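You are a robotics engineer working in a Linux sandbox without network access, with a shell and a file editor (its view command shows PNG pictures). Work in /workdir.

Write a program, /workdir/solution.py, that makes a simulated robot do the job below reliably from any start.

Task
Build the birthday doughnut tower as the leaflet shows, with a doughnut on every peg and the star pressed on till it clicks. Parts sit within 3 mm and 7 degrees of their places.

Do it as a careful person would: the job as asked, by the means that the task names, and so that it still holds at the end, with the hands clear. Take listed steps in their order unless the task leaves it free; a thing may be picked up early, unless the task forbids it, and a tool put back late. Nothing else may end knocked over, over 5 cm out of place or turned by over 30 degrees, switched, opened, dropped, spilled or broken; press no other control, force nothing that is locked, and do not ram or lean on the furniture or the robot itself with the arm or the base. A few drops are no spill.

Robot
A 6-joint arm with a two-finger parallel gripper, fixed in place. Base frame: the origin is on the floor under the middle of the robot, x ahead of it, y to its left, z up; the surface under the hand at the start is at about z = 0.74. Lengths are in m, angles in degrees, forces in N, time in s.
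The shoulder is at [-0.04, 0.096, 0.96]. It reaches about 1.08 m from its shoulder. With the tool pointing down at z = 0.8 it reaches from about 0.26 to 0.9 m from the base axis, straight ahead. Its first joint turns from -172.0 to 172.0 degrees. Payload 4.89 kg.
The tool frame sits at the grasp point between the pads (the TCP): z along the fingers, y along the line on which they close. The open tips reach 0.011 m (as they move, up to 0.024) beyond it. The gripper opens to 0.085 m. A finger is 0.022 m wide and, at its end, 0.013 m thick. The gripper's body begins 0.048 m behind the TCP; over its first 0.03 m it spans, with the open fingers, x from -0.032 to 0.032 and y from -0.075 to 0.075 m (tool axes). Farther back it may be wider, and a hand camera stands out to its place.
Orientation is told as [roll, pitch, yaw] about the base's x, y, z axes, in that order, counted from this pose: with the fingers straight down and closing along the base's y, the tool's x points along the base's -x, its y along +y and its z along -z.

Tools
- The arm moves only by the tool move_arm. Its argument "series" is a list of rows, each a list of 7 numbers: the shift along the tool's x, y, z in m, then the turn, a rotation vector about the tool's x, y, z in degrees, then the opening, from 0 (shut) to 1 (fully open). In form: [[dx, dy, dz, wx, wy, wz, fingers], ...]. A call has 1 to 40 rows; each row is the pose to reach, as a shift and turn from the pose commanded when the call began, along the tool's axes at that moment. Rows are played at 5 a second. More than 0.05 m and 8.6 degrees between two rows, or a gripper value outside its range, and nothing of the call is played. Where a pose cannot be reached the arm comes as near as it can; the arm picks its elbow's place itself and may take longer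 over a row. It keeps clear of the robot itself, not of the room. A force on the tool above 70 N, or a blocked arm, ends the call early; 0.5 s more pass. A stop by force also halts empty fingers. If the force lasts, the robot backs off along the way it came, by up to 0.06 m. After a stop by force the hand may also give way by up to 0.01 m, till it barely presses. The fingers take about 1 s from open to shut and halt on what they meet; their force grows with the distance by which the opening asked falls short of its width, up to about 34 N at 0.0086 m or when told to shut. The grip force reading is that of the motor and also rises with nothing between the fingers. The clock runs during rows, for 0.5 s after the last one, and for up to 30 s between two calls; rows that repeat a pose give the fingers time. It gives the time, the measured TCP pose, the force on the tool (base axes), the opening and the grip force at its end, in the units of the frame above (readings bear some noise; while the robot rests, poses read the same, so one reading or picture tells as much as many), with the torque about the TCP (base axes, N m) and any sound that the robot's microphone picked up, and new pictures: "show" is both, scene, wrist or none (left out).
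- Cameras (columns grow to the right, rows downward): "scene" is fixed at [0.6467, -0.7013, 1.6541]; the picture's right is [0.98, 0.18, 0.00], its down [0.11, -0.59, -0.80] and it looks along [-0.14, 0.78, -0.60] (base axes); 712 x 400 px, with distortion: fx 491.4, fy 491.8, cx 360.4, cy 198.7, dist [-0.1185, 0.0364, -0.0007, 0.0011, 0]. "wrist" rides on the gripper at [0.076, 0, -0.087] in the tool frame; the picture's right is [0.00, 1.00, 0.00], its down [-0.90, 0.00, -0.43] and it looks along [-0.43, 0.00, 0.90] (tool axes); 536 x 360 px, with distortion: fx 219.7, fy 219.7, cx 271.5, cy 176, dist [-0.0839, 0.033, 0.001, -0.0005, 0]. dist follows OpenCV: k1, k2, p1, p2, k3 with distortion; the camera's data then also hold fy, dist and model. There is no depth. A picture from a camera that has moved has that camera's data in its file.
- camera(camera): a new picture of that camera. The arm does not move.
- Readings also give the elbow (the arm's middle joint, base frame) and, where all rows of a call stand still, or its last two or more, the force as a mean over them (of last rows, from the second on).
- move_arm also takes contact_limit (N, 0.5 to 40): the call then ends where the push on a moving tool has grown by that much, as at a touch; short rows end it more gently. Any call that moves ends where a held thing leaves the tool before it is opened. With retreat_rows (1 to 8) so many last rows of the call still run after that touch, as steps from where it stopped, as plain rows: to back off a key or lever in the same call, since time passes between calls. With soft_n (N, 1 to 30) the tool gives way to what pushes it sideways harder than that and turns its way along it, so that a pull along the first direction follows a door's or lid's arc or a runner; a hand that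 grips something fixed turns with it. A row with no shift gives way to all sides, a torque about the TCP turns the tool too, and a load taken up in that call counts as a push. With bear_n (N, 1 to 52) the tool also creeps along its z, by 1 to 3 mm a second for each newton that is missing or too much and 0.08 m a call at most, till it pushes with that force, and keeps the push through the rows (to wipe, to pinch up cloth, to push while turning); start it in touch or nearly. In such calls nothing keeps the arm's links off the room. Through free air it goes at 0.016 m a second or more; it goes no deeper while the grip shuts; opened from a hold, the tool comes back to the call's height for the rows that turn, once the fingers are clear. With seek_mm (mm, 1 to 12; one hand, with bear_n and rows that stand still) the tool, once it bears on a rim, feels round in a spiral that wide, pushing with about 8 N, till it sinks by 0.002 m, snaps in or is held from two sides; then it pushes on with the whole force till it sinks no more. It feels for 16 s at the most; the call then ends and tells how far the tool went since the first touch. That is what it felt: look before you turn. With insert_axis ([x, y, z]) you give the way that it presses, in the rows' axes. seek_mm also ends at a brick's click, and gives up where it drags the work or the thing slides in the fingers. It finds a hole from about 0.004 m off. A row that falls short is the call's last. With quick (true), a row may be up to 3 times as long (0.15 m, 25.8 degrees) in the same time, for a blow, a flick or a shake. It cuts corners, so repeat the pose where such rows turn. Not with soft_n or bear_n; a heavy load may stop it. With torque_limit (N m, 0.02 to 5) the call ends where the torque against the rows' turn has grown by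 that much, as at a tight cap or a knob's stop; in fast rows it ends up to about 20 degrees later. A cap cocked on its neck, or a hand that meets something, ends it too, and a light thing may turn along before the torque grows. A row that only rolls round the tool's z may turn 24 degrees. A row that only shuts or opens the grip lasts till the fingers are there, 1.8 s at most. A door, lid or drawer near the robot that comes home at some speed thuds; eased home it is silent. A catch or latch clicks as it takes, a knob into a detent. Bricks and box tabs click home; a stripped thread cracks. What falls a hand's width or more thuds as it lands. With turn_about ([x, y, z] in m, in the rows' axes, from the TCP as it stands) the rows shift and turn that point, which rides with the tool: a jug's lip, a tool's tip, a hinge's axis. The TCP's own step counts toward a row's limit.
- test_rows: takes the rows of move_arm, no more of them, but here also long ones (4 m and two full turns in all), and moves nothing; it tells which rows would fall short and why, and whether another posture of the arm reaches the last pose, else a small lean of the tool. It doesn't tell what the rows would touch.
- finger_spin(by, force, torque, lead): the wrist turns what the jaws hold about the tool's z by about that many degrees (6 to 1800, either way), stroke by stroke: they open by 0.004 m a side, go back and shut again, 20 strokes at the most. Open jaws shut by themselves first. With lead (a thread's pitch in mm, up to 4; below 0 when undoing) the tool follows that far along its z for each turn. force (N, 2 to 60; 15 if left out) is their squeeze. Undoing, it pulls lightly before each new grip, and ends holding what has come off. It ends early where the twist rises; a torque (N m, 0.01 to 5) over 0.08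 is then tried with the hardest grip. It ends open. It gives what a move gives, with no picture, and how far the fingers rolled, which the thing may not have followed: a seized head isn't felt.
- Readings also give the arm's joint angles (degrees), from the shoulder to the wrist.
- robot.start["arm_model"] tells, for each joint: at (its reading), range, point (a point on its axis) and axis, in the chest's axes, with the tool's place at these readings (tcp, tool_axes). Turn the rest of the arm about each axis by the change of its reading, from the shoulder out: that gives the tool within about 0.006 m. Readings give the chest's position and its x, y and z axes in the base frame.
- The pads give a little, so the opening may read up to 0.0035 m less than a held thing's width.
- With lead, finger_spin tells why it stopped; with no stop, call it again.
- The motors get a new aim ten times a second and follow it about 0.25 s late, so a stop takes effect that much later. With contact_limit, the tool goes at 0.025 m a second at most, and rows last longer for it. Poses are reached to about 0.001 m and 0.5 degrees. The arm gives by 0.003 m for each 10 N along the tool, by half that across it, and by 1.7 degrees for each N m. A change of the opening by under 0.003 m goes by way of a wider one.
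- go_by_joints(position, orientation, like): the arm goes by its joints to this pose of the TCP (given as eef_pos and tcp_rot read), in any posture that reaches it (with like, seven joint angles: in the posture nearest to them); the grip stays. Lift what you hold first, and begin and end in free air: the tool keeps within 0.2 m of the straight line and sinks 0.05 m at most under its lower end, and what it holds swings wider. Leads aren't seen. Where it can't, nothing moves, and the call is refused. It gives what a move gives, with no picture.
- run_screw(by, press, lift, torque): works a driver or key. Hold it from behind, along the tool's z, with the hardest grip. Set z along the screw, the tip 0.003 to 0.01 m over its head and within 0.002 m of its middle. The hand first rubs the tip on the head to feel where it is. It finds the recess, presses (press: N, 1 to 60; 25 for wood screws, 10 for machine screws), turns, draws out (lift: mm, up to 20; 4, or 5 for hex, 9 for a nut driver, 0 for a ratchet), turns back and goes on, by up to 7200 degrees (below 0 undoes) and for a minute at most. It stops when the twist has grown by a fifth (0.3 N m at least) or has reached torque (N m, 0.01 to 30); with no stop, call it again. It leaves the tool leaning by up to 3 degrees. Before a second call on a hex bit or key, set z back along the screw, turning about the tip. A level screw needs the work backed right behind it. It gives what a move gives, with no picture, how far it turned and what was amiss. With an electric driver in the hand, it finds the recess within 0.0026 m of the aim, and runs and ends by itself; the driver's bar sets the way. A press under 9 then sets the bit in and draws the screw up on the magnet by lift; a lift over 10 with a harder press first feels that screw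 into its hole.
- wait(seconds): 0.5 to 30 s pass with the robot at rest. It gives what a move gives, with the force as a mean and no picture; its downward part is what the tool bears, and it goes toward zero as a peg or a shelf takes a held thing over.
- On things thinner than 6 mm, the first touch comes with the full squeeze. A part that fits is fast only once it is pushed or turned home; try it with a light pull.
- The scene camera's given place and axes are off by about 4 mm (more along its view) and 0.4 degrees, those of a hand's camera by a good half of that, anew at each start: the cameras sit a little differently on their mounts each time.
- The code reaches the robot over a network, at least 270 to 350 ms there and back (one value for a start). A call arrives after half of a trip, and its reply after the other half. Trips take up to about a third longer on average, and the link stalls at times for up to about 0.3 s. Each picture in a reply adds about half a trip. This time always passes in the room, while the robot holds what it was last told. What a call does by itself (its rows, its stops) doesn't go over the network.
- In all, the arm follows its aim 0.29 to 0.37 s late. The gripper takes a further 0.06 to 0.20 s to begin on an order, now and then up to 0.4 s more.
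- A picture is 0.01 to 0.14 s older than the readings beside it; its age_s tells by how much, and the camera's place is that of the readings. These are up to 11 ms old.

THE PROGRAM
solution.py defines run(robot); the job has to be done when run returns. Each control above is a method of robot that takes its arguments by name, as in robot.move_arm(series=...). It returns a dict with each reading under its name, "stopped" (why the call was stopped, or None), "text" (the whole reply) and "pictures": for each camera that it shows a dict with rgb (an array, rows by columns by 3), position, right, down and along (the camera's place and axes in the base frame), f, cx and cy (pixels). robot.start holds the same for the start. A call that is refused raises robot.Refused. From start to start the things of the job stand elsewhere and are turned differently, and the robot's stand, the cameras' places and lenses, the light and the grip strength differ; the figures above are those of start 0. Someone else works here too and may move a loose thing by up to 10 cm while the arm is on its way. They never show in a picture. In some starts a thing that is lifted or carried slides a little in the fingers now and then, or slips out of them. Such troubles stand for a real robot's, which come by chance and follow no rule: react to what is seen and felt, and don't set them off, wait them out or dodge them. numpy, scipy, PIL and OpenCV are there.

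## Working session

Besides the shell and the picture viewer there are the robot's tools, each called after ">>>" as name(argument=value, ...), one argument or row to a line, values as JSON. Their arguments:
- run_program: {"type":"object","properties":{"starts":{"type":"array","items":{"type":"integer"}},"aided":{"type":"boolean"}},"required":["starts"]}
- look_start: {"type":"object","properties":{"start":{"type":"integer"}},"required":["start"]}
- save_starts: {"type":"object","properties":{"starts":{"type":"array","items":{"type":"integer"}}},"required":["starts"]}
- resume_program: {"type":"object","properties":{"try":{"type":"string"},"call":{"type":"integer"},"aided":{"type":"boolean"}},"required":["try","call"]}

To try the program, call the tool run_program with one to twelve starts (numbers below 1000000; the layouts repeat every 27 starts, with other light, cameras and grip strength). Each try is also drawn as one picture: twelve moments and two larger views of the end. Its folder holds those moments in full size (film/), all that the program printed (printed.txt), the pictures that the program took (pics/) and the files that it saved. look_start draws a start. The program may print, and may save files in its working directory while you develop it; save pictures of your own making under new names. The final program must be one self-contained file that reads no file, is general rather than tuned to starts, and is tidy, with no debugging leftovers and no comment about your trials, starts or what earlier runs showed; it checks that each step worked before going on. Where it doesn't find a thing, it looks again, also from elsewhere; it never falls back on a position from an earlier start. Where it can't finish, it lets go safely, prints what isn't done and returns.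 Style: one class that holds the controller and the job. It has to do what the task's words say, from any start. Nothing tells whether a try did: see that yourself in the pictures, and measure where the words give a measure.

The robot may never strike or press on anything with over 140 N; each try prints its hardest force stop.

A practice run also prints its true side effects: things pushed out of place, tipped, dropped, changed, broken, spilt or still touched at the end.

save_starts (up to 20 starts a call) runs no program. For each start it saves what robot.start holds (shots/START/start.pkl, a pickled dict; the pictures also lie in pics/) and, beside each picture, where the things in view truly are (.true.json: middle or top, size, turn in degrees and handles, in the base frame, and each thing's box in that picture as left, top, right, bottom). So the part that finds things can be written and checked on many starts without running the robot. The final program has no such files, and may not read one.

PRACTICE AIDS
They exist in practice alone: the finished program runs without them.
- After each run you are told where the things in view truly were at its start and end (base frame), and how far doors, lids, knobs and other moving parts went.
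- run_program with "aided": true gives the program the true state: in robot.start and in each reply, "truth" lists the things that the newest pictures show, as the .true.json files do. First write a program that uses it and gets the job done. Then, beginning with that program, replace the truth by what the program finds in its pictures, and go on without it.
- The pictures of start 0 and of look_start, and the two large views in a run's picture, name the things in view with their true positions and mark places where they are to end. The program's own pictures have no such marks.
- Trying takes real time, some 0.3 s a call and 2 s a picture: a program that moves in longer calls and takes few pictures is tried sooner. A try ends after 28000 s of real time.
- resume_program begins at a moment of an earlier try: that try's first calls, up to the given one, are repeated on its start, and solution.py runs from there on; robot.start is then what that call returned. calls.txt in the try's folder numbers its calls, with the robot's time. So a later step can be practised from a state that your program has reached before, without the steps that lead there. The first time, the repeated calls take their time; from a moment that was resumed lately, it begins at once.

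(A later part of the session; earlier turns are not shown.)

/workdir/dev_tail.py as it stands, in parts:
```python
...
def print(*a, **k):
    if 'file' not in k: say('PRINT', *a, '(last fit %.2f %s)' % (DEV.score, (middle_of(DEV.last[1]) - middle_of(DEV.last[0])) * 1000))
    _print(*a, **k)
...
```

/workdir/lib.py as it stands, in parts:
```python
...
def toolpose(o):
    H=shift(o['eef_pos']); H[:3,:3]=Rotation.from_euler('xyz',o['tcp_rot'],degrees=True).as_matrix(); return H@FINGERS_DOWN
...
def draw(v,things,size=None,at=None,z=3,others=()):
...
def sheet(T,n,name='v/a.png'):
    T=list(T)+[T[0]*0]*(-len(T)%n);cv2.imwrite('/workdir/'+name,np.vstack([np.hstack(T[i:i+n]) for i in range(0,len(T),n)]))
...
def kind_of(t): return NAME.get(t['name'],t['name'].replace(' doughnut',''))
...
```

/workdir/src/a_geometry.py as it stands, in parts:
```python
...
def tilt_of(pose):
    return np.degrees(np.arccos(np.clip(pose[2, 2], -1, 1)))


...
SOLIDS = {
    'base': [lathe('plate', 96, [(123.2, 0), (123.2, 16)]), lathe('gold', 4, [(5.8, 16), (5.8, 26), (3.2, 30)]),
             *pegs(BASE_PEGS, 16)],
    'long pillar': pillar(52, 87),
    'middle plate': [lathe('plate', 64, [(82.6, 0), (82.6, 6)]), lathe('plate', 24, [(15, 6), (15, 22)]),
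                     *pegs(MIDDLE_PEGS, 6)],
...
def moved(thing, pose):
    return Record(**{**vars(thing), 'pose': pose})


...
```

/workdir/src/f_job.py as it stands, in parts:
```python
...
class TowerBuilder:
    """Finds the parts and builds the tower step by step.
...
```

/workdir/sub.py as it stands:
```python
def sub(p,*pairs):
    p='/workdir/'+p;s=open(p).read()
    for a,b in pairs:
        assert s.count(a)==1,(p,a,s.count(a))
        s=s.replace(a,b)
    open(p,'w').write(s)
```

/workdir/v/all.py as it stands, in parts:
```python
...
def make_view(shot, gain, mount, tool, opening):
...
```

```bash
cd /workdir; f=runs/012_start1/dev.txt; n=$(grep -n "plan short" $f | head -1 | cut -d: -f1); sed -n "$n,+75p" $f | cut -c1-150
```

```text
385  1072   85 plan short pillar [492.5 164.3 752.5] cost 3.8+0.8+1.8 w 24/40/33 tilts 13 75 tcp [21.1  0.  28.8]
388  1085   85   standoff score 0.82 [-0.   0.2 -0.3] ERR [0.  1.  0.4] tilt 88/90 yaw 5.1
392  1094   85   grip w 24.2 d [-0.4  0.  -0.8] [ 0.  -1.5 -0. ] score 0.85 ERR [-0.9 -0.4 -0.6] tilt 89/90 yaw 34.3
394  1102   85   grip w 24.2 d [0.1 0.  2. ] [ 0.   1.2 -0. ] score 0.70 ERR [-0.7 -0.1  1. ] tilt 1/1 yaw -1.2
394  1102   86   tower True score 0.87 [ 0.2 -0.8]
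396  1107   86   lower 3 N: -0.9 [-1.9  0. ] [-0.4, 0.4, 0.1]
397  1108   86   lower 15 N: -1.1 [-1.9  0.2] [-0.7, -0.1, 9.8]
401  1115   86   sits True short pillar 0 [-1.  -0.2 -0.5] tilt 0 yaw -3.1 score 0.83 ERR [1.3 0.1 0.5] tilt 0/0 yaw -3.2
407  1138   86   tower True score 0.69 [ 0.  -0.3]
407  1138   86   tower True score 0.73 [-0. -0.]
407  1138   87   sits True short pillar 0 [0.2 0.2 0.2] tilt 0 yaw 1.4 score 0.63 ERR [0.1 0.7 1.2] tilt 0/0 yaw 1.3
413  1158   89 stock [409, 411, 413] [615.4  91.1] lacking {}
413  1158   89     top plate [615.6  91.5 793.9] tilt 0 score 0.92 ERR [0.6 0.5 1.4] tilt 0/0
413  1158   89     star [612.6 203.6 757.4] tilt 96 score 0.84 
413  1158   90 plan top plate [615.6  91.5 793.9] cost 0.0+0.0+0.1 w 10/26/19 tilts 0 0 tcp [ 0.   0.  58.5]
416  1171   90   standoff score 0.93 [ 0.6 -0.2 -0.6] ERR [1.3 0.3 0.9] tilt 0/0
420  1180   90   grip w 10.4 d [ 0.2 -0.   0.7] [-0.1 -0.2 -0. ] score 1.00 ERR [-0.4 -0.1 -0.3] tilt 0/0
422  1186   90   grip w 10.4 d [ 0.4 -0.  -0.2] [-0.1  0.7  0. ] score 0.83 ERR [-0.3 -0.4 -0.4] tilt 1/0
422  1186   90   tower True score 0.75 [ 0.  -0.2]
424  1189   90   lower 3 N: 9.7 [0.3 0.1] [0.7, -0.1, 1.1]
427  1194   90   lower 3 N: 9.2 [0.6 0.1] [0.3, 0.0, 0.5]
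430  1198   90   lower 3 N: 8.8 [0.6 0.1] [0.5, 0.4, 0.0]
433  1204   90   lower 3 N: -0.6 [0.3 0.6] [-0.3, 0.1, 1.5]
435  1207   90   lower 3 N: -0.3 [ 0.1 -0.3] [0.4, 0.7, 0.7]
436  1208   90   lower 15 N: -0.4 [ 0.1 -0.1] [-0.1, -0.3, 6.6]
440  1216   91   sits True top plate 0 [ 0.5 -0.3  0. ] tilt 0 yaw 14.9 score 0.91 ERR [-0.7  1.3  1. ] tilt 0/0
446  1237   91   tower True score 0.69 [ 0.4 -0.4]
446  1237   91   tower True score 0.77 [ 0.1 -0. ]
446  1237   92   sits True top plate 0 [ 0.  -0.6  0.1] tilt 0 yaw 14.7 score 0.93 ERR [-0.2  1.1  1.1] tilt 0/0
446  1237   92 plan white [248.2 514.7 757.5] cost 0.0+0.0+0.0 w 55/71/64 tilts 0 0 tcp [ 0.   0.  24.7]
449  1246   92   standoff score 0.84 [ 0.5  0.8 -0.4] 
453  1255   92   grip w 55.4 d [ 0.6 -0.  -0.6] [ 0.  -0.1 -0. ] score 0.78 
455  1262   92   grip w 55.4 d [ 0.7 -0.  -3.2] [ 0.  -2.8  0. ] score 0.66 
457  1265   92   grip w 55.4 d [ 0.3 -0.   0.3] [0.  0.5 0. ] score 0.61 
457  1265   93   tower True score 0.76 [-0.1 -0. ]
459  1272   93   lower 3 N: 4.7 [0.1 0.1] [0.4, -0.1, 0.6]
460  1274   93   lower 6 N: 4.6 [0.7 0. ] [0.3, -0.3, 0.9]
460  1274   93 PRINT The white did not go down; trying again. (last fit 0.76 [-0.1 -0.  -0. ])
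467  1299   94   LOCATE score 0.70 [-0.2  0. ] [0. 0.] ERR [0.4 0.7 0.5] tilt 0/0 yaw -0.1
469  1309   94   grip w 54.2 d [0.2 0.  0. ] [ 0.   0.3 -0. ] score 0.61 
469  1309   95   tower True score 0.76 [-0.1 -0. ]
471  1317   95   lower 3 N: 4.2 [0.9 0.3] [-1.1, 0.5, 1.2]
472  1318   95   lower 6 N: 4.3 [ 0.6 -0.1] [0.4, -0.5, 0.4]
472  1318   95 PRINT The white did not go down; trying again. (last fit 0.76 [-0.1 -0.   0. ])
479  1343   96   LOCATE score 0.70 [-0.2  0.2] [0. 0.] ERR [0.4 0.7 0.5] tilt 0/0 yaw -0.1
481  1353   96   grip w 54.2 d [ 0.4 -0.  -2.1] [-0.  -1.8 -0. ] score 0.64 
481  1353   96   tower True score 0.77 [-0.  0.]
483  1361   96   lower 3 N: 6.7 [0.7 1. ] [0.4, 0.6, -0.5]
484  1362   96   lower 6 N: 6.3 [0.8 0.3] [0.2, -0.3, -0.2]
484  1362   96 PRINT The white did not go down; trying again. (last fit 0.77 [-0.  0.  0.])
491  1384   97   LOCATE score 0.74 [-0.1  0.1] [0. 0.] ERR [0.4 0.7 0.5] tilt 0/0 yaw -0.1
491  1384   97 PRINT Setback: the white cannot be put down as it is held. (last fit 0.74 [-0.1  0.1  0. ])
502  1419   98 stock [498, 500, 502] [544.5 321.2] lacking {}
502  1419   98     white [546.5 324.5 839. ] tilt 40 score 0.86 
502  1419   99 plan white [546.5 324.5 839. ] cost 0.7+0.6+0.1 w 55/71/64 tilts 40 8 tcp [-6.7  0.  23.9]
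505  1431   99   standoff score 0.91 [ 0.8 -0.2  0.1] 
509  1442   99   grip w 55.0 d [-0.1  0.   0.8] [ 0.  -0.3 -0. ] score 0.76 
511  1449   99   grip w 55.0 d [ 0.7 -0.   0.3] [ 0.1  0.4 -0. ] score 0.67 
511  1449   99   tower True score 0.62 [-0.5  0.3]
513  1456   99   lower 3 N: 0.6 [ 0.9 -0.8] [0.0, 0.1, 0.2]
514  1458   99   centred after 1 [0.2 0.3 0.5]
518  1465   99   sits True white 0 [1.1 0.2 2.5] tilt 0 yaw -18.3 score 0.70 
518  1465   99 plan white [247.8 619.9 757.1] cost 0.0+0.0+0.3 w 55/71/64 tilts 0 0 tcp [ 0.   0.  24.7]
521  1473  100   standoff score 0.84 [ 0.5  0.1 -0.1] 
525  1482  100   grip w 55.1 d [-0.  -0.  -0.4] [ 0. -1. -0.] score 0.70 
527  1489  100   grip w 55.1 d [ 0.4 -0.  -1.6] [ 0.  -2.2  0. ] score 0.66 
527  1489  100   tower True score 0.67 [-0.   0.4]
529  1495  100   lower 3 N: 3.6 [0.8 0.2] [-0.4, -0.8, -0.1]
530  1497  100   centred after 1 [ 0.6 -0.1  1.2]
534  1504  100   sits True white 1 [1.4 1.3 1. ] tilt 0 yaw -20.4 score 0.57 
540  1522  101   tower True score 0.64 [-0.1  0.3]
540  1522  101   tower True score 0.58 [-0.3  0.7]
540  1522  101   sits True white 0 [ 1.2 -0.   0.4] tilt 0 yaw -19.6 score 0.66 
540  1522  101   sits False white 1 [1.5 2.1 0.5] tilt 0 yaw -20.5 score 0.58 
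540  1522  101   NOT CONFIRMED white score 0.58
546  1542  101 stock [542, 544, 546] [509.4 382.7] lacking {}
```

```bash
cd /workdir && cat >> lib.py <<'E'
class Run:
    def __init__(s,name):
        s.dir=f'/workdir/runs/{name}'; d=pickle.load(open(s.dir+'/dev.pkl','rb')); s.log,s.snaps,s.state=d['log'],d['snaps'],d['state']
    def view(s,n):
        o=s.log[n]; c=dict(o['pictures']['wrist']); c['rgb']=cv2.imread(f'{s.dir}/pics/{n:03d}_wrist.png')[...,::-1].copy()
        v=make_view(c,s.state['gain'],s.state['mount'],toolpose(o),o['width']); v.n=n; return v
    def truth(s,n):
        t=s.log[n].get('truth',[]); return t['things'] if isinstance(t,dict) else t
    def builder(s,n):
        b=TowerBuilder.__new__(TowerBuilder); vars(b).update(s.state); vars(b).update(s.snaps[n]); b.tried=[]
        b.things=[moved(t,t.pose) for t in b.things]; b.held=b.held and moved(b.held,b.held.pose)
        for t in b.things+([b.held] if b.held else []): t.solids=SOLIDS[t.kind]
        return b
E
python - <<'E'
from lib import *
R=Run('012_start1'); T=[]
for n,m in ((453,455),(455,457),(481,486),(527,534)):
    v=R.view(n); h=R.snaps[n]['held']; h2=R.snaps[m]['held'] or h
    for hh in (h,h2):
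        T.append(draw(v,[moved(hh,v.tool@hh.pose)],480,z=3))
sheet(T,4)
E
```

```text
[ WARN:0@2.722] global loadsave.cpp:275 findDecoder imread_('/workdir/runs/012_start1/pics/453_wrist.png'): can't open/read file: check file path/integrity
Traceback (most recent call last):
  File "<stdin>", line 4, in <module>
  File "/workdir/lib.py", line 49, in view
    o=s.log[n]; c=dict(o['pictures']['wrist']); c['rgb']=cv2.imread(f'{s.dir}/pics/{n:03d}_wrist.png')[...,::-1].copy()
                                                         ~~~~~~~~~~~~~~~~~~~~~~~~~~~~~~~~~~~~~~~~~~~~~^^^^^^^^^^
TypeError: 'NoneType' object is not subscriptable
```

View /workdir/v/a.png

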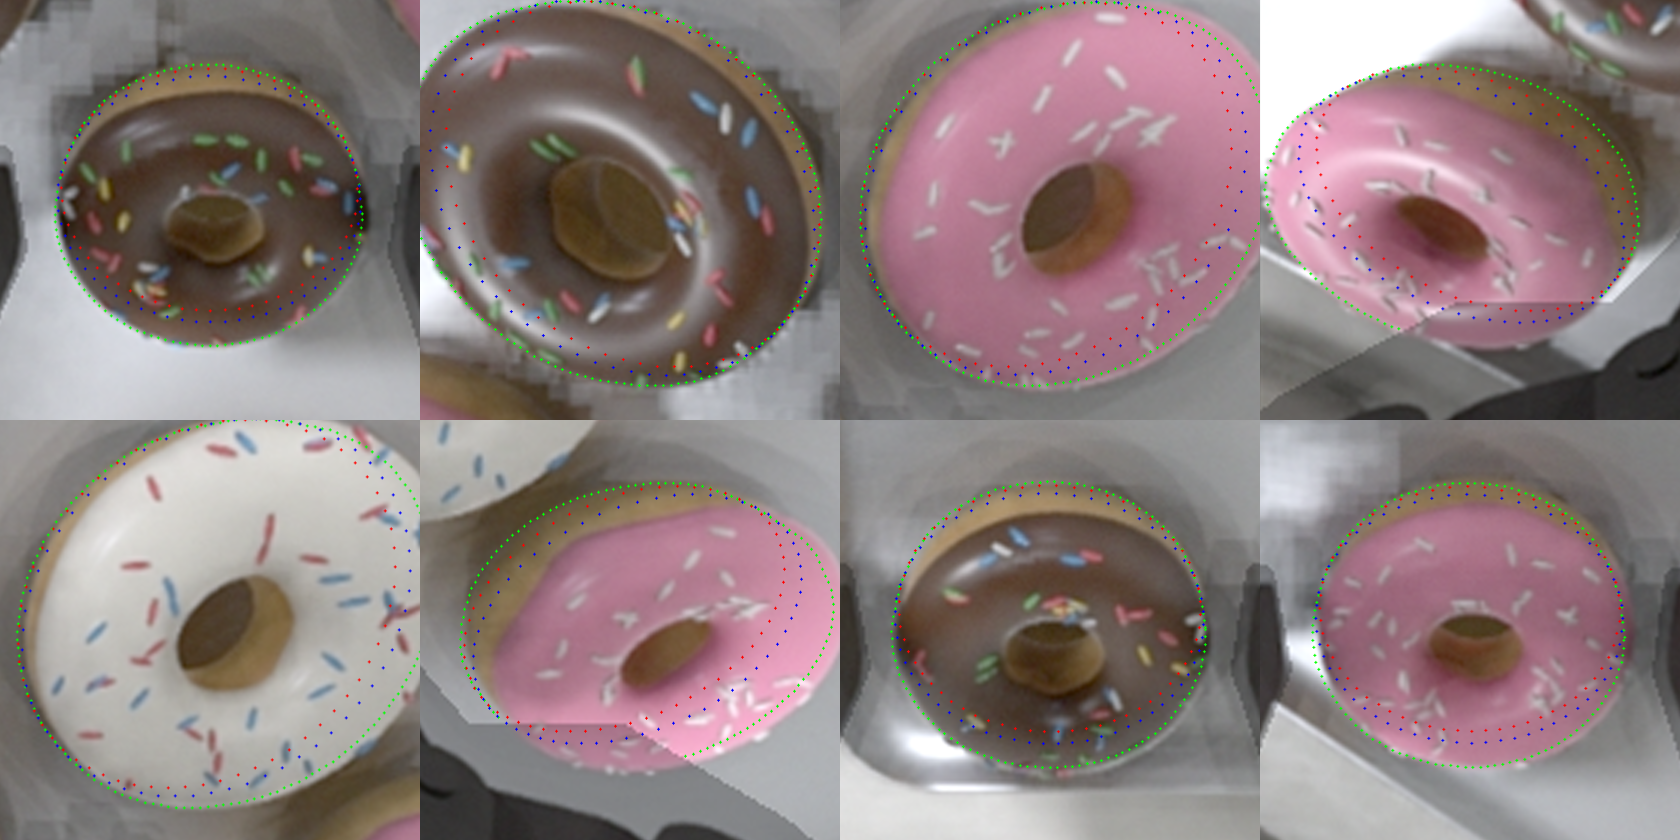

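```bash
cd /workdir && ls runs/012_start1/ ; ls runs/012_start1/pics | wc -l; ls runs/012_start1/pics | grep png | tr '\n' ' ' | cut -c1-1500; ls runs/010_start0/pics | wc -l;  du -sh runs; ls -l --time-style=full-iso runs/012_*/dev.txt runs/012_*/film.png
```

```text
calls.txt
dev.pkl
dev.txt
film
film.png
pics
printed.txt
solution.py
548
000_scene.png 000_wrist.png 004_wrist.png 007_wrist.png 010_wrist.png 012_wrist.png 015_wrist.png 018_wrist.png 021_wrist.png 024_wrist.png 027_wrist.png 030_wrist.png 033_wrist.png 036_wrist.png 039_wrist.png 042_wrist.png 045_wrist.png 048_wrist.png 054_wrist.png 056_wrist.png 065_wrist.png 069_wrist.png 071_wrist.png 074_wrist.png 078_wrist.png 084_wrist.png 086_wrist.png 094_wrist.png 097_wrist.png 099_wrist.png 102_wrist.png 107_wrist.png 110_wrist.png 120_wrist.png 123_wrist.png 126_wrist.png 128_wrist.png 130_wrist.png 136_wrist.png 139_wrist.png 145_wrist.png 148_wrist.png 153_wrist.png 155_wrist.png 163_wrist.png 165_wrist.png 171_wrist.png 173_wrist.png 181_wrist.png 183_wrist.png 185_wrist.png 187_wrist.png 190_wrist.png 195_wrist.png 197_wrist.png 206_wrist.png 209_wrist.png 211_wrist.png 214_wrist.png 216_wrist.png 221_wrist.png 224_wrist.png 231_wrist.png 234_wrist.png 237_wrist.png 239_wrist.png 241_wrist.png 246_wrist.png 249_wrist.png 255_wrist.png 257_wrist.png 259_wrist.png 261_wrist.png 264_wrist.png 269_wrist.png 271_wrist.png 278_wrist.png 282_wrist.png 284_wrist.png 286_wrist.png 288_wrist.png 294_wrist.png 296_wrist.png 305_wrist.png 307_wrist.png 309_wrist.png 312_wrist.png 314_wrist.png 316_wrist.png 318_wrist.png 320_wrist.png 326_wrist.png 328_wrist.png 335_wrist.png 337_wrist.png 339_wrist.png 342_wrist.png 344_wrist.png 349_wrist.png 351_wrist.png 358_wrist.png 361_wrist.png 366_wrist.png 368_wrist.png 375_wrist.png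 377_wrist.png 379_wrist.png 38
336
1005M	runs
-rw-r--r-- 1 agent agent   31901 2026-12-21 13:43:50.980369228 +0000 runs/012_start1/dev.txt
-rw-r--r-- 1 agent agent 1517425 1970-01-01 00:00:00.000000000 +0000 runs/012_start1/film.png
-rw-r--r-- 1 agent agent   34423 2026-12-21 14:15:14.960780118 +0000 runs/012_start11/dev.txt
-rw-r--r-- 1 agent agent 1533566 1970-01-01 00:00:00.000000000 +0000 runs/012_start11/film.png
-rw-r--r-- 1 agent agent   25881 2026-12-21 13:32:13.906072388 +0000 runs/012_start13/dev.txt
-rw-r--r-- 1 agent agent 1615388 1970-01-01 00:00:00.000000000 +0000 runs/012_start13/film.png
-rw-r--r-- 1 agent agent   51863 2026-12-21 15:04:33.912314692 +0000 runs/012_start20/dev.txt
-rw-r--r-- 1 agent agent 1465948 1970-01-01 00:00:00.000000000 +0000 runs/012_start20/film.png
-rw-r--r-- 1 agent agent   50919 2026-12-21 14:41:19.816714805 +0000 runs/012_start5/dev.txt
-rw-r--r-- 1 agent agent 1519527 1970-01-01 00:00:00.000000000 +0000 runs/012_start5/film.png
-rw-r--r-- 1 agent agent   16948 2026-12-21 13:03:10.876224181 +0000 runs/012_start8/dev.txt
-rw-r--r-- 1 agent agent 1525244 1970-01-01 00:00:00.000000000 +0000 runs/012_start8/film.png
```

```bash
cd /workdir && python - <<'E'
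from lib import *
R=Run('012_start1')
a=[n for n,o in R.log.items() if 'wrist' in o['pictures']]
b=sorted(int(os.path.basename(f).split('_')[0]) for f in glob.glob(R.dir+'/pics/*_wrist.png'))
print(len(a),len(b)); print([(x,y) for x,y in zip(a,b)][::12])
E
sed -n 1,8p runs/012_start1/calls.txt; grep -v move_arm runs/012_start1/calls.txt | head -5
```

```text
273 273
[(0, 0), (25, 36), (62, 84), (102, 130), (149, 183), (186, 224), (223, 264), (266, 309), (298, 344), (341, 389), (379, 429), (411, 463), (457, 510), (498, 553), (538, 595), (570, 628), (603, 662), (641, 701), (677, 738), (709, 771), (749, 812), (778, 842), (818, 883)]
1 1.9 s move_arm
2 6.3 s move_arm
3 7.7 s move_arm
4 11.6 s move_arm
5 12.9 s move_arm
6 16.7 s move_arm
7 18.1 s move_arm
8 21.7 s move_arm
```

```bash
cd /workdir && python - <<'E'
from sub import sub
sub('lib.py',("s.log,s.snaps,s.state=d['log'],d['snaps'],d['state']","s.log,s.snaps,s.state=d['log'],d['snaps'],d['state']\n        s.pic=dict(zip([n for n,o in s.log.items() if 'wrist' in o['pictures']][::-1],sorted(glob.glob(s.dir+'/pics/*_wrist.png'),key=lambda f:-int(os.path.basename(f).split('_')[0]))))"),("cv2.imread(f'{s.dir}/pics/{n:03d}_wrist.png')","cv2.imread(s.pic[n])"))
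E
python - <<'E'
from lib import *
R=Run('012_start1'); T=[]
for n,m in ((453,455),(455,457),(481,486),(527,534)):
    v=R.view(n); h=R.snaps[n]['held']; h2=R.snaps.get(m,{}).get('held') or h
    for hh in (h,h2):
        T.append(draw(v,[moved(hh,v.tool@hh.pose)],420,z=3))
sheet(T,4)
E
```

```text
(no output)
```

View /workdir/v/a.png

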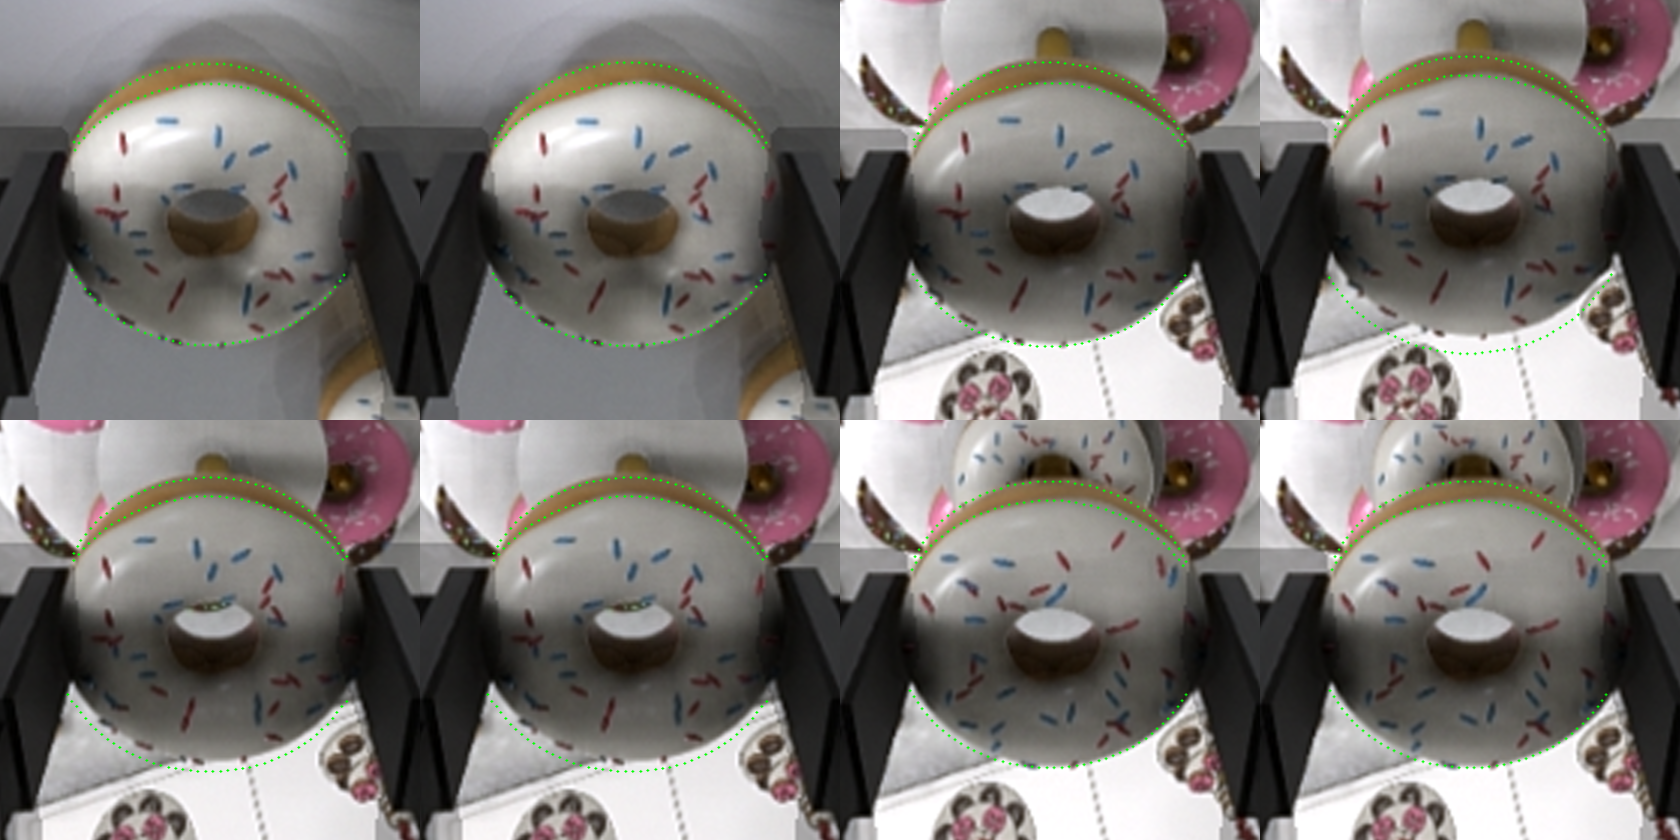

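```bash
cd /workdir && for s in 13 11; do f=runs/012_start$s/dev.txt; n=$(grep -n "plan star" $f | head -1 | cut -d: -f1); echo == $s; sed -n "$((n-6)),+200p" $f | grep -v "tower True\|LOCATE" | cut -c1-130 | head -52; done
```

```text
== 13
524  1461   92   centred after 1 [-0.2 -0.   0.1]
528  1468   92   sits True white 1 [0.  0.7 1.8] tilt 0 yaw -9.8 score 0.61 
534  1486   93   sits True white 0 [-1.1  0.2  0.9] tilt 0 yaw -9.2 score 0.61 
534  1486   93   sits True white 1 [-0.   1.8  0.8] tilt 0 yaw -6.1 score 0.64 
534  1486   93 plan star [513.  171.2 776.3] cost 0.0+0.1+0.6 w 6/22/15 tilts 0 0 tcp [ 0.   0.  58.4]
537  1495   93   standoff score 0.58 [-0.   0.5 -0. ] 
541  1504   94   grip w 6.0 d [-10.9  -0.    9.5] [-0.  -2.1 -0. ] score 0.31 
543  1510   94   grip w 6.0 d [-0.  -0.   0.1] [-0.  -0.7 -0. ] score 0.57 
545  1515   94   lower 3 N: -4.2 [-0.1 -0.4] [-0.3, 0.5, 0.4]
546  1516   94   lower 15 N: -4.2 [-0.1 -0.4] [-0.1, -0.3, -1.0]
547  1518   94   lower 28 N: -4.0 [ 0.  -0.3] [-0.6, 0.7, 0.1]
547  1518   94 PRINT The star did not go down; trying again. (last fit 0.76 [0.1 0.  0. ])
556  1547   95   grip w 6.0 d [ -7.1  -0.  -12.6] [-0.1 30.9  0.2] score 0.38 
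558  1552   95   grip w 6.0 d [-0.1  0.   0.1] [-0.  -0.9  0. ] score 0.40 
560  1556   96   lower 3 N: 15.3 [-0.3  0.2] [-0.7, 0.6, -0.3]
561  1558   96   lower 15 N: 14.2 [0.3 0.5] [0.2, 0.3, 2.4]
561  1558   96 PRINT The star did not go down; trying again. (last fit 0.67 [ 1.4 -1.   0. ])
570  1586   97   grip w 6.0 d [ 0. -0.  0.] [-0.  -0.1  0. ] score 0.33 
572  1590   97   lower 3 N: 15.3 [-0.6 -0.3] [-1.8, 0.4, 1.9]
573  1591   97   lower 15 N: 14.6 [ 0.8 -0.2] [0.0, 0.0, 2.1]
573  1591   97 PRINT The star did not go down; trying again. (last fit 0.63 [ 1.1 -0.4  0. ])
582  1619   98   grip w 6.0 d [ 0.  -0.   0.1] [-0.  -0.1  0. ] score 0.57 
584  1623   98   lower 3 N: 15.0 [ 0.1 -0.3] [0.3, 0.1, -0.3]
585  1625   98   lower 15 N: 14.3 [ 0.1 -0.3] [-1.4, -0.2, 0.8]
585  1625   98 PRINT The star did not go down; trying again. (last fit 0.64 [ 1.4 -0.7  0. ])
594  1653   99   grip w 6.0 d [ 0.2 -0.   0.6] [-0.   0.7  0. ] score 0.45 
596  1656   99   lower 3 N: 15.1 [-0.   0.5] [0.4, 0.2, -0.8]
597  1658   99   lower 15 N: 13.8 [0.2 0.7] [-0.3, 0.1, 2.2]
597  1658   99 PRINT The star did not go down; trying again. (last fit 0.66 [ 1.6 -0.5  0. ])
606  1687  100   grip w 6.0 d [-2.6  0.   1.8] [-0.   6.8  0.2] score 0.10 
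608  1690  100   grip w 6.0 d [-0.  -0.  -0.5] [-0.  -0.1  0. ] score 0.64 
610  1693  101   lower 3 N: 15.9 [ 0.1 -0.1] [-0.1, -0.2, 1.2]
611  1695  101   lower 15 N: 14.7 [-0.5  0.3] [-0.2, 0.7, 1.9]
611  1695  101 PRINT The star did not go down; trying again. (last fit 0.67 [ 1.7 -0.8  0. ])
618  1715  102 PRINT Setback: the star would not go into its place. (last fit 0.66 [ 0.3 -0.3 -0. ])
621  1726  102   grip w 6.0 d [ 0.2 -0.   0.7] [-0.   0.5  0. ] score 0.31 
623  1729  102   lower 3 N: 26.6 [-0.2  0.7] [1.3, -0.7, 2.3]
632  1754  107 stock [628, 630, 632] [211.9 576.9] lacking {}
632  1754  107     star [212.9 617.2 751.3] tilt 96 score 0.73 
632  1754  108 plan star [212.9 617.2 751.3] cost 4.0+1.9+3.6 w 18/29/27 tilts 8 90 tcp [ 0.  19.9 11. ]
636  1774  108   standoff score 0.72 [-0.2 -0.5 -0.1] 
640  1783  108   grip w 17.9 d [ 0.3 -0.   0.7] [ 0.   0.3 -0.1] score 0.70 
642  1794  108   grip w 17.9 d [ 0.1 -0.  -0.3] [-0.  -0.6  0. ] score 0.78 
644  1798  108 HEARD snap
644  1798  108   lower 3 N: -0.7 [-0.1 -0.6] [-0.2, -0.7, -0.9]
645  1800  108   lower 15 N: -0.9 [-0.2 -0.7] [1.1, 0.9, 8.3]
649  1808  108   sits True star 0 [-1.5  2.1 -2.7] tilt 0 yaw 0.1 score 0.78 
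656  1835  109   sits True star 0 [-1.  -0.1 -0.3] tilt 0 yaw 0.0 score 0.61 
656  1835  109 PRINT The tower is built, and the star has clicked. (last fit 0.61 [ 0.2 -0.3  0. ])
657  1838  109 END
== 11
645  1840  135   sits True white 0 [0.7 0.2 1.5] tilt 0 yaw -40.7 score 0.88 
646  1842  135   sits True white 1 [-0.8 -0.8  0.2] tilt 0 yaw 4.2 score 0.73 
652  1862  136   sits True white 1 [-1.3 -1.5  1. ] tilt 0 yaw 5.3 score 0.63 
652  1862  136   sits True white 0 [ 0.8 -0.5  0.4] tilt 0 yaw -40.0 score 0.65 
652  1862  136 plan star [639.9 500.2 776.8] cost 0.0+0.2+0.6 w 6/22/15 tilts 0 0 tcp [ 0.   0.  58.4]
656  1877  137   standoff score 0.94 [-0.1  0.2 -0.1] 
660  1886  137   grip w 6.1 d [-0.1  0.  -0.1] [ 0.  -0.6 -0. ] score 0.84 
662  1895  137   grip w 6.1 d [-17.1  -0.   11.5] [0.  5.3 0. ] score 0.35 
664  1899  137   grip w 6.1 d [0.  0.  0.1] [ 0. -0. -0.] score 0.31 
666  1904  138   lower 3 N: -3.5 [-0.9  0.4] [-0.1, -0.1, 0.2]
667  1905  138   lower 15 N: -3.5 [-0.9  0.3] [0.1, 0.1, 0.2]
668  1907  138   lower 28 N: -3.9 [-0.9  0.3] [0.1, -0.1, 0.2]
668  1907  138 PRINT The star did not go down; trying again. (last fit 0.77 [ 0.  -0.6  0. ])
678  1938  139   grip w 6.1 d [ 0.  -0.   0.2] [ 0.   0.1 -0. ] score 0.40 
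680  1942  139   lower 3 N: -3.9 [-0.  -0.7] [0.8, -0.9, -0.4]
681  1944  139   lower 15 N: -3.8 [-0.  -0.7] [-0.6, -0.5, -0.2]
682  1945  139   lower 28 N: -3.5 [-0.   0.3] [0.0, 0.4, -0.7]
682  1945  139 PRINT The star did not go down; trying again. (last fit 0.77 [ 0.2 -0.3  0. ])
692  1976  140   grip w 6.1 d [ 0.1 -0.   0.5] [ 0.   0.6 -0. ] score 0.38 
694  1980  140   lower 3 N: -3.8 [ 0.5 -0. ] [-0.4, 0.7, 0.0]
695  1982  140   lower 15 N: -3.7 [ 0.5 -0. ] [0.2, -0.4, 0.4]
696  1983  140   lower 28 N: -3.7 [-0.2 -0.1] [0.7, -0.1, 0.8]
696  1983  140 PRINT The star did not go down; trying again. (last fit 0.77 [ 0.1 -0.4  0. ])
706  2014  141   grip w 6.1 d [ -0.9   0.  -14.2] [ 0.1 22.4 -0.3] score 0.53 
708  2018  141   grip w 6.1 d [0.1 0.  0. ] [ 0.   0.4 -0. ] score 0.59 
710  2022  142   lower 3 N: 14.3 [ 1.1 -0.9] [-1.0, 0.1, -0.2]
711  2024  142   lower 15 N: 12.9 [0.8 0.4] [-1.1, 0.4, 2.4]
711  2024  142 PRINT The star did not go down; trying again. (last fit 0.74 [ 0.4 -0.9  0. ])
721  2054  142   grip w 6.1 d [0.3 0.  1.5] [ 0.   1.4 -0. ] score 0.63 
723  2057  143   lower 3 N: 14.3 [0.7 0.1] [-0.7, -0.2, 1.1]
724  2059  143   lower 15 N: 12.1 [0.8 0.7] [-1.6, 0.2, 0.3]
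724  2059  143 PRINT The star did not go down; trying again. (last fit 0.75 [ 0.3 -0.8  0. ])
734  2089  143   grip w 6.1 d [-0.3 -0.  -1.1] [ 0.  -1.7 -0. ] score 0.47 
736  2092  144   lower 3 N: 14.1 [-0.1  0.3] [-1.4, -0.2, 0.4]
737  2094  144   lower 15 N: 12.4 [0.5 1.1] [-0.9, 0.7, 1.4]
737  2094  144 PRINT The star did not go down; trying again. (last fit 0.78 [ 0.5 -0.8  0. ])
744  2113  144 PRINT Setback: the star would not go into its place. (last fit 0.71 [ 0.2 -0.4  0. ])
746  2120  145 HEARD thud, thud, thud
746  2120  145 STOPPED stopped in row 21: the held thing left the tool; the commanded pose is now the measured one [0.5, -0.2, 0.0
752  2142  145 stock [748, 750, 752] [551.1 279.7] lacking {'star': 1}
770  2190  146 stock [754, 756, 758, 760, 762, 764, 766, 768, 770] [413.5 421.3] lacking {'star': 1}
778  2216  147 stock [772, 774, 776, 778] [417.4 453.5] lacking {'star': 1}
794  2262  148 stock [780, 782, 784, 786, 788, 790, 792, 794] [413.5 421.3] lacking {'star': 1}
802  2287  149 stock [796, 798, 800, 802] [417.4 453.5] lacking {'star': 1}
821  2340  151 stock [805, 807, 809, 811, 813, 815, 817, 819, 821] [413.5 421.3] lacking {'star': 1}
829  2367  151 stock [823, 825, 827, 829] [417.4 453.5] lacking {'star': 1}
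845  2412  152 stock [831, 833, 835, 837, 839, 841, 843, 845] [413.5 421.3] lacking {'star': 1}
853  2438  153 stock [847, 849, 851, 853] [417.4 453.5] lacking {'star': 1}
872  2491  155 stock [856, 858, 860, 862, 864, 866, 868, 870, 872] [413.5 421.3] lacking {'star': 1}
880  2518  155 stock [874, 876, 878, 880] [417.4 453.5] lacking {'star': 1}
896  2563  156 stock [882, 884, 886, 888, 890, 892, 894, 896] [413.5 421.3] lacking {'star': 1}
904  2588  157 stock [898, 900, 902, 904] [417.4 453.5] lacking {'star': 1}
```

```bash
cd /workdir && python - <<'E'
from lib import *
T=[]
for s,ns in ((13,(541,543)),(11,(660,662))):
  R=Run(f'012_start{s}')
  for n in ns:
    v=R.view(n); h=R.snaps[ns[0]]['held']
    T.append(draw(v,[moved(h,v.tool@h.pose)],420,z=3))
for s in (5,20):
  R=Run(f'012_start{s}')
  ns=[n for n,o in R.snaps.items() if o['held'] and o['held'].kind=='star'][:2]
  for n in ns:
    v=R.view(n); h=R.snaps[ns[0]]['held']
    T.append(draw(v,[moved(h,v.tool@h.pose)],420,z=3))
sheet(T,4)
E
```

```text
(no output)
```

View /workdir/v/a.png

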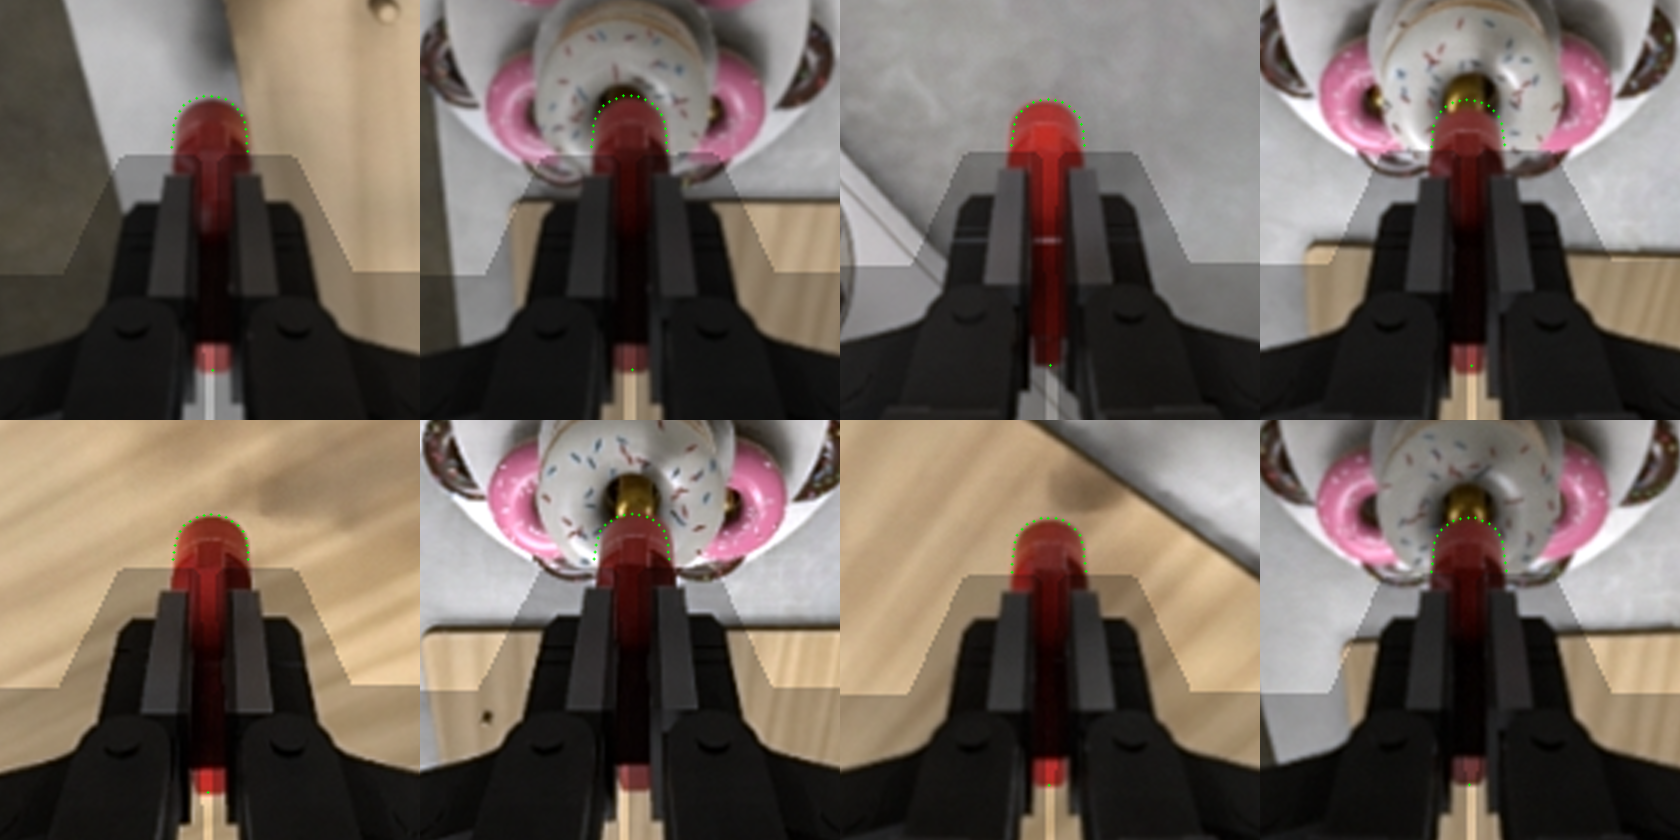

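```bash
cd /workdir && cat > t17.py <<'E'
from lib import *
def holds(R):
    out=[];last=None
    for n in sorted(R.log):
        o=R.log[n]
        if n in R.snaps:
            h=R.snaps[n]['held']
            if h is None: last=None; continue
            if last is None or last[0]!=h.kind: last=(h.kind,[]); out.append(last)
            last[1].append(n)
    return out
def centre(f): return f.pose[:3,3]+f.pose[:3,2]*np.vstack([p.points for p in SOLIDS[f.kind]])[:,2].max()/2
def true_in_tool(R,n):
    h=R.snaps[n]['held']; T=toolpose(R.log[n]); c=[t for t in R.truth(n) if kind_of(t)==h.kind and np.linalg.norm(T[:3,3]-t['centre'])<.06]
    if not c: return None
    t=min(c,key=lambda t:np.linalg.norm(T[:3,3]-t['centre']))
    return (np.array(t['centre'])-T[:3,3])@T[:3,:3]*1000,t['tilt'],-T[2,:3]
if __name__=='__main__':
  N=0
  for name in sys.argv[1:]:
    R=Run(name)
    for kind,ns in holds(R):
        h=R.snaps[ns[0]]['held']; prev=centre(h)*1000; N+=1
        for i,n in enumerate(ns):
            t=true_in_tool(R,n)
            if t is None: continue
            if np.linalg.norm(t[0]-prev)>(2.6 if i==0 else 1.6): print(name,kind,n,i,'d',t[0]-prev,'tilt %.0f vs %.0f'%(t[1],tilt_of(toolpose(R.log[n])@h.pose)),'g',t[2])
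            prev=t[0]
  print(N)
E
python t17.py 010_start0 012_start{1,8,13,20,5,11}; grep -h "STOPPED\|thud" runs/012_*/dev.txt | cut -c1-100
```

```text
010_start0 middle plate 281 1 d [ 0.52 -0.07  3.2 ] tilt 0 vs 0 g [0. 0. 1.]
012_start20 short pillar 353 0 d [-0.66 -0.16  2.53] tilt 90 vs 88 g [-0.91 -0.02  0.42]
012_start11 long pillar 38 0 d [ 1.29 -0.23  7.37] tilt 1 vs 0 g [-0.  0.  1.]
012_start11 chocolate 209 1 d [ 0.56 -0.04  2.88] tilt 1 vs 1 g [ 0.14 -0.    0.99]
165
706  1987  114 HEARD thud, thud, thud
 39   154   50 STOPPED stopped in row 17: the held thing left the tool; the commanded pose is now th
746  2120  145 HEARD thud, thud, thud
746  2120  145 STOPPED stopped in row 21: the held thing left the tool; the commanded pose is now th
1374  3876  190 HEARD thud
```

```bash
cd /workdir && for s in 20 5; do f=runs/012_start$s/dev.txt; n=$(grep -n "plan white" $f | head -1 | cut -d: -f1); echo == $s; head -$n $f | grep "PRINT\|False\|NONE\|LOCATE\|lower 15\|top plate" | cut -c1-140; done; echo; grep -A12 -m1 "PRINT" runs/012_start8/dev.txt | cut -c1-150
```

```text
== 20
 25    76   49     top plate [734.9 170.1 793.6] tilt 0 score 0.95 ERR [-0.1  0.1  1.1] tilt 0/0
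 43   159   51   lower 15 N: 0.5 [0.6 0.1] [-2.0, 1.0, 8.6]
132   409   57 PRINT Setback: the fingers met something on the way to the chocolate. (last fit 0.67 [ 0.5 -0.1 -0.9])
236   683   64 PRINT Setback: the chocolate does not seem to sit in its place. (last fit 0.76 [-0.  -0.  -0.2])
266   778   69   lower 15 N: 0.5 [0.7 0.1] [-0.2, -1.4, 7.2]
359  1025   78   lower 15 N: 0.6 [2.  1.9] [0.5, 0.3, 10.1]
375  1074   81     top plate [734.5 170.  793.5] tilt 0 score 0.64 ERR [-46.5  54.    1. ] tilt 0/0
375  1074   82 plan top plate [734.5 170.  793.5] cost 0.0+0.0+0.1 w 10/26/19 tilts 0 0 tcp [ 0.   0.  58.5]
377  1084   82 PRINT Setback: the top plate is not where it was. (last fit 0.09 [2.3 2.4 0. ])
383  1107   90     top plate [779.9 116.4 793.5] tilt 0 score 0.94 ERR [-1.1  0.4  1. ] tilt 0/0
383  1107   91 plan top plate [779.9 116.4 793.5] cost 0.0+0.0+0.1 w 10/26/19 tilts 0 0 tcp [ 0.   0.  58.5]
412  1174   91   lower 15 N: -0.5 [ 0.2 -0.1] [-0.6, -0.8, 8.8]
416  1181   91   sits True top plate 0 [-0.2  0.1  0.2] tilt 0 yaw 15.1 score 0.91 ERR [-0.1  0.3  0.9] tilt 0/0
422  1202   92   sits True top plate 0 [-0.1  0.3  0.1] tilt 0 yaw 17.5 score 0.96 ERR [-0.4  0.4  0.7] tilt 0/0
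== 5
 25    76   49     top plate [793.9  11.4 784. ] tilt 0 score 0.95 ERR [ 0.9 -0.6  0.5] tilt 0/0
 44   164   53   lower 15 N: 1.4 [0.4 0.5] [-1.6, -0.5, 8.3]
130   391   58 PRINT Setback: the fingers did not get the chocolate. (last fit 0.80 [-0.3  0.2 -0.8])
247   696   68   sits False chocolate 5 [-2.2  0.1  0.3] tilt 0 yaw -29.9 score 0.78 ERR [0.8 0.7 0.8] tilt 0/0
253   716   68   sits False chocolate 5 [-2.2  0.3  0.8] tilt 0 yaw -30.5 score 0.80 ERR [0.8 0.6 1.2] tilt 0/0
293   821   74   lower 15 N: -0.2 [1.2 0.2] [-0.6, 0.0, 8.1]
393  1083   89   lower 15 N: 0.5 [-0.2  0.3] [-1.7, -0.8, 8.8]
409  1132   91     top plate [793.2  12.4 784.7] tilt 0 score 0.92 ERR [0.2 0.4 1.2] tilt 0/0
409  1132   92 plan top plate [793.2  12.4 784.7] cost 0.0+0.0+0.1 w 10/26/19 tilts 0 0 tcp [ 0.   0.  58.5]
441  1196   92   lower 15 N: -0.1 [ 1.2 -0.4] [-1.0, -0.6, 6.3]
445  1202   92   sits True top plate 0 [-0.3 -0.6  0.3] tilt 0 yaw 15.1 score 0.95 ERR [-0.2  0.2  1.1] tilt 0/0
451  1224   93   sits True top plate 0 [-0.7 -0.7 -0.1] tilt 0 yaw 14.1 score 0.95 ERR [ 0.2 -0.   0.7] tilt 0/0

207   626   66 PRINT Setback: the chocolate is not where it was. (last fit 0.05 [-1.3  0.5 -0.1])
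214   644   68 stock [210, 212, 214] [613.5 793.4] lacking {}
214   644   68     chocolate [665.3 792.3 752. ] tilt 0 score 0.77 ERR [ 1.3 -0.7  0.7] tilt 0/0
214   644   69 plan chocolate [665.3 792.3 752. ] NONE
214   644   70 plan chocolate [665.3 792.3 752. ] NONE
214   644   71 plan chocolate [665.3 792.3 752. ] NONE
214   644   71 PRINT Setback: no way to grasp the chocolate was found. (last fit 0.77 [ 0.5  0.1 -0.1])
220   664   72 stock [216, 218, 220] [665.3 792.3] lacking {}
220   664   72     chocolate [665.  792.3 752.2] tilt 0 score 0.74 ERR [ 1.  -0.7  0.9] tilt 0/0
221   667   73 plan chocolate [665.  792.3 752.2] NONE
221   667   74 plan chocolate [665.  792.3 752.2] NONE
221   667   76 plan chocolate [665.  792.3 752.2] NONE
221   667   76 PRINT Setback: no way to grasp the chocolate was found. (last fit 0.74 [ 0.4 -0.1  0.1])
```

```bash
cd /workdir && grep -B2 -A5 "fingers met" runs/012_start20/dev.txt | cut -c1-150;  grep -B2 -A5 "did not get the choc" runs/012_start5/dev.txt | cut -c1-150; for s in 1 20; do grep -B8 -A4 "chocolate does not" runs/012_start$s/dev.txt | cut -c1-150; done; python - <<'E'
from lib import *
R=Run('012_start8'); T=[draw(R.view(n),[t for t in R.snaps[220]['things'] if t.kind=='chocolate' and t.place is None],z=1.3) for n in (210,212,214)]
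for s,n in ((1,None),(20,236)):
    R=Run(f'012_start{s}')
    if n is None: n=int([l for l in open(R.dir+'/dev.txt') if 'chocolate does not' in l][0].split()[0])
    v=R.view(n); t=R.snaps[n]['things'][-1]; T.append(draw(v,[t],z=1.3,others=R.snaps[n]['things'][:-1]))
sheet(T,3)
E
```

```text
128   396   57 plan chocolate [237.  754.5 752.2] cost 0.0+0.0+0.0 w 55/71/64 tilts 0 0 tcp [ 0.   0.  24.7]
131   405   57   standoff score 0.67 [ 0.5 -0.1 -0.9] ERR [-0.5  0.3 -0.1] tilt 1/0
132   409   57 PRINT Setback: the fingers met something on the way to the chocolate. (last fit 0.67 [ 0.5 -0.1 -0.9])
139   427   58 stock [135, 137, 139] [237.  754.5] lacking {}
139   427   58     pink [155.6 688.2 752.5] tilt 0 score 0.87 ERR [-0.4  0.2  1.1] tilt 0/0
139   427   58     chocolate [348.5 742.9 755.8] tilt 0 score 0.73 ERR [-0.5  0.9  0.4] tilt 0/0
139   427   58     chocolate [237.  754.4 752.2] tilt 0 score 0.71 ERR [-1.   0.4  0.9] tilt 0/0
139   427   58 plan chocolate [237.  754.4 752.2] cost 0.0+0.1+0.0 w 55/71/64 tilts 0 0 tcp [ 0.   0.  24.7]
124   373   58 plan chocolate [424.2 618.7 756.7] cost 0.0+0.1+0.0 w 55/71/64 tilts 0 0 tcp [ 0.   0.  24.7]
127   384   58   standoff score 0.80 [-0.3  0.2 -0.8] ERR [-0.  -0.1  0.6] tilt 0/0
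130   391   58 PRINT Setback: the fingers did not get the chocolate. (last fit 0.80 [-0.3  0.2 -0.8])
137   413   60 stock [133, 135, 137] [424.2 618.7] lacking {}
137   413   60     pink [372.1 670.9 757.1] tilt 0 score 0.86 ERR [ 1.1 -0.1  1.7] tilt 0/0
137   413   60     pink [439.1 731.3 756.6] tilt 0 score 0.84 
137   413   60     pink [423.8 514.3 756.5] tilt 0 score 0.81 ERR [-0.2  0.3  1.2] tilt 0/0
137   413   60     chocolate [497.9 574.4 755.9] tilt 0 score 0.74 ERR [-0.1  0.4  0.6] tilt 0/0
221   633   65 plan chocolate [410.9 923.1 752.5] cost 1.2+1.0+0.4 w 55/71/64 tilts 23 22 tcp [-6.  0. 26.]
224   641   65   standoff score 0.82 [-0.2  0.6 -0.7] ERR [0.7 0.7 0.5] tilt 0/0
228   651   65   grip w 54.9 d [ 0.6  0.  -1.7] [-0.  -0.3  0. ] score 0.68 ERR [-0.3 -0.7 -1.9] tilt 0/0
230   660   65   grip w 54.9 d [ 1.4 -0.  -0.8] [-0.  -0.5  0. ] score 0.66 ERR [ 1.2  0.2 -2.2] tilt 0/0
230   660   66   tower True score 0.65 [-0.3 -0.5]
232   664   66   lower 3 N: 1.6 [1.5 0.9] [0.1, 0.1, 0.5]
233   666   66   centred after 1 [0.1 0.5 0.2]
237   672   66   NOT CONFIRMED chocolate score 0.71
237   672   66 PRINT Setback: the chocolate does not seem to sit in its place. (last fit 0.71 [-0.7 -0.1  0.5])
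244   693   66 stock [240, 242, 244] [592.6 417. ] lacking {}
244   693   66     chocolate [592.7 418.8 768.8] tilt 0 score 0.73 ERR [0.7 0.8 1.5] tilt 0/0
244   693   66   sits False chocolate 5 [ 1.3 -1.3  0.8] tilt 0 yaw -26.7 score 0.73 ERR [0.7 0.8 1.5] tilt 0/0
244   693   66 plan chocolate [592.7 418.8 768.8] cost 0.0+0.2+0.2 w 55/71/64 tilts 0 0 tcp [ 0.   0.  24.7]
219   635   63 plan chocolate [519.3 921.5 752.2] cost 2.2+1.5+0.6 w 55/71/64 tilts 38 38 tcp [ 5.6  0.  27. ]
222   648   63   standoff score 0.69 [-0.2 -0.4 -0.8] ERR [-0.9  0.2  0.1] tilt 0/0
226   657   63   grip w 55.5 d [-0.5 -0.   0.5] [ 0.  -0.1 -0. ] score 0.80 ERR [-0.7 -0.2  0.7] tilt 0/0
229   669   64   grip w 55.5 d [ 0.   0.  -0.4] [-0.  -0.1  0. ] score 0.82 ERR [-0.8 -0.4  0.4] tilt 0/0
229   669   64   tower True score 0.61 [-0.1  0.2]
231   674   64   lower 3 N: -0.4 [-0.9  0.1] [0.1, 0.0, 0.3]
232   676   64   centred after 1 [0.2 0.2 0.8]
236   683   64   NOT CONFIRMED chocolate score 0.76
236   683   64 PRINT Setback: the chocolate does not seem to sit in its place. (last fit 0.76 [-0.  -0.  -0.2])
242   703   65 stock [238, 240, 242] [650.4 392.3] lacking {}
242   703   65     chocolate [650.4 392.4 768.3] tilt 0 score 0.76 ERR [-0.6  0.4  1. ] tilt 0/0
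242   703   65   sits True chocolate 5 [ 0.1 -0.   0.6] tilt 0 yaw -28.1 score 0.76 ERR [-0.6  0.4  1. ] tilt 0/0
248   720   65   tower True score 0.72 [-0.2 -0.5]
```

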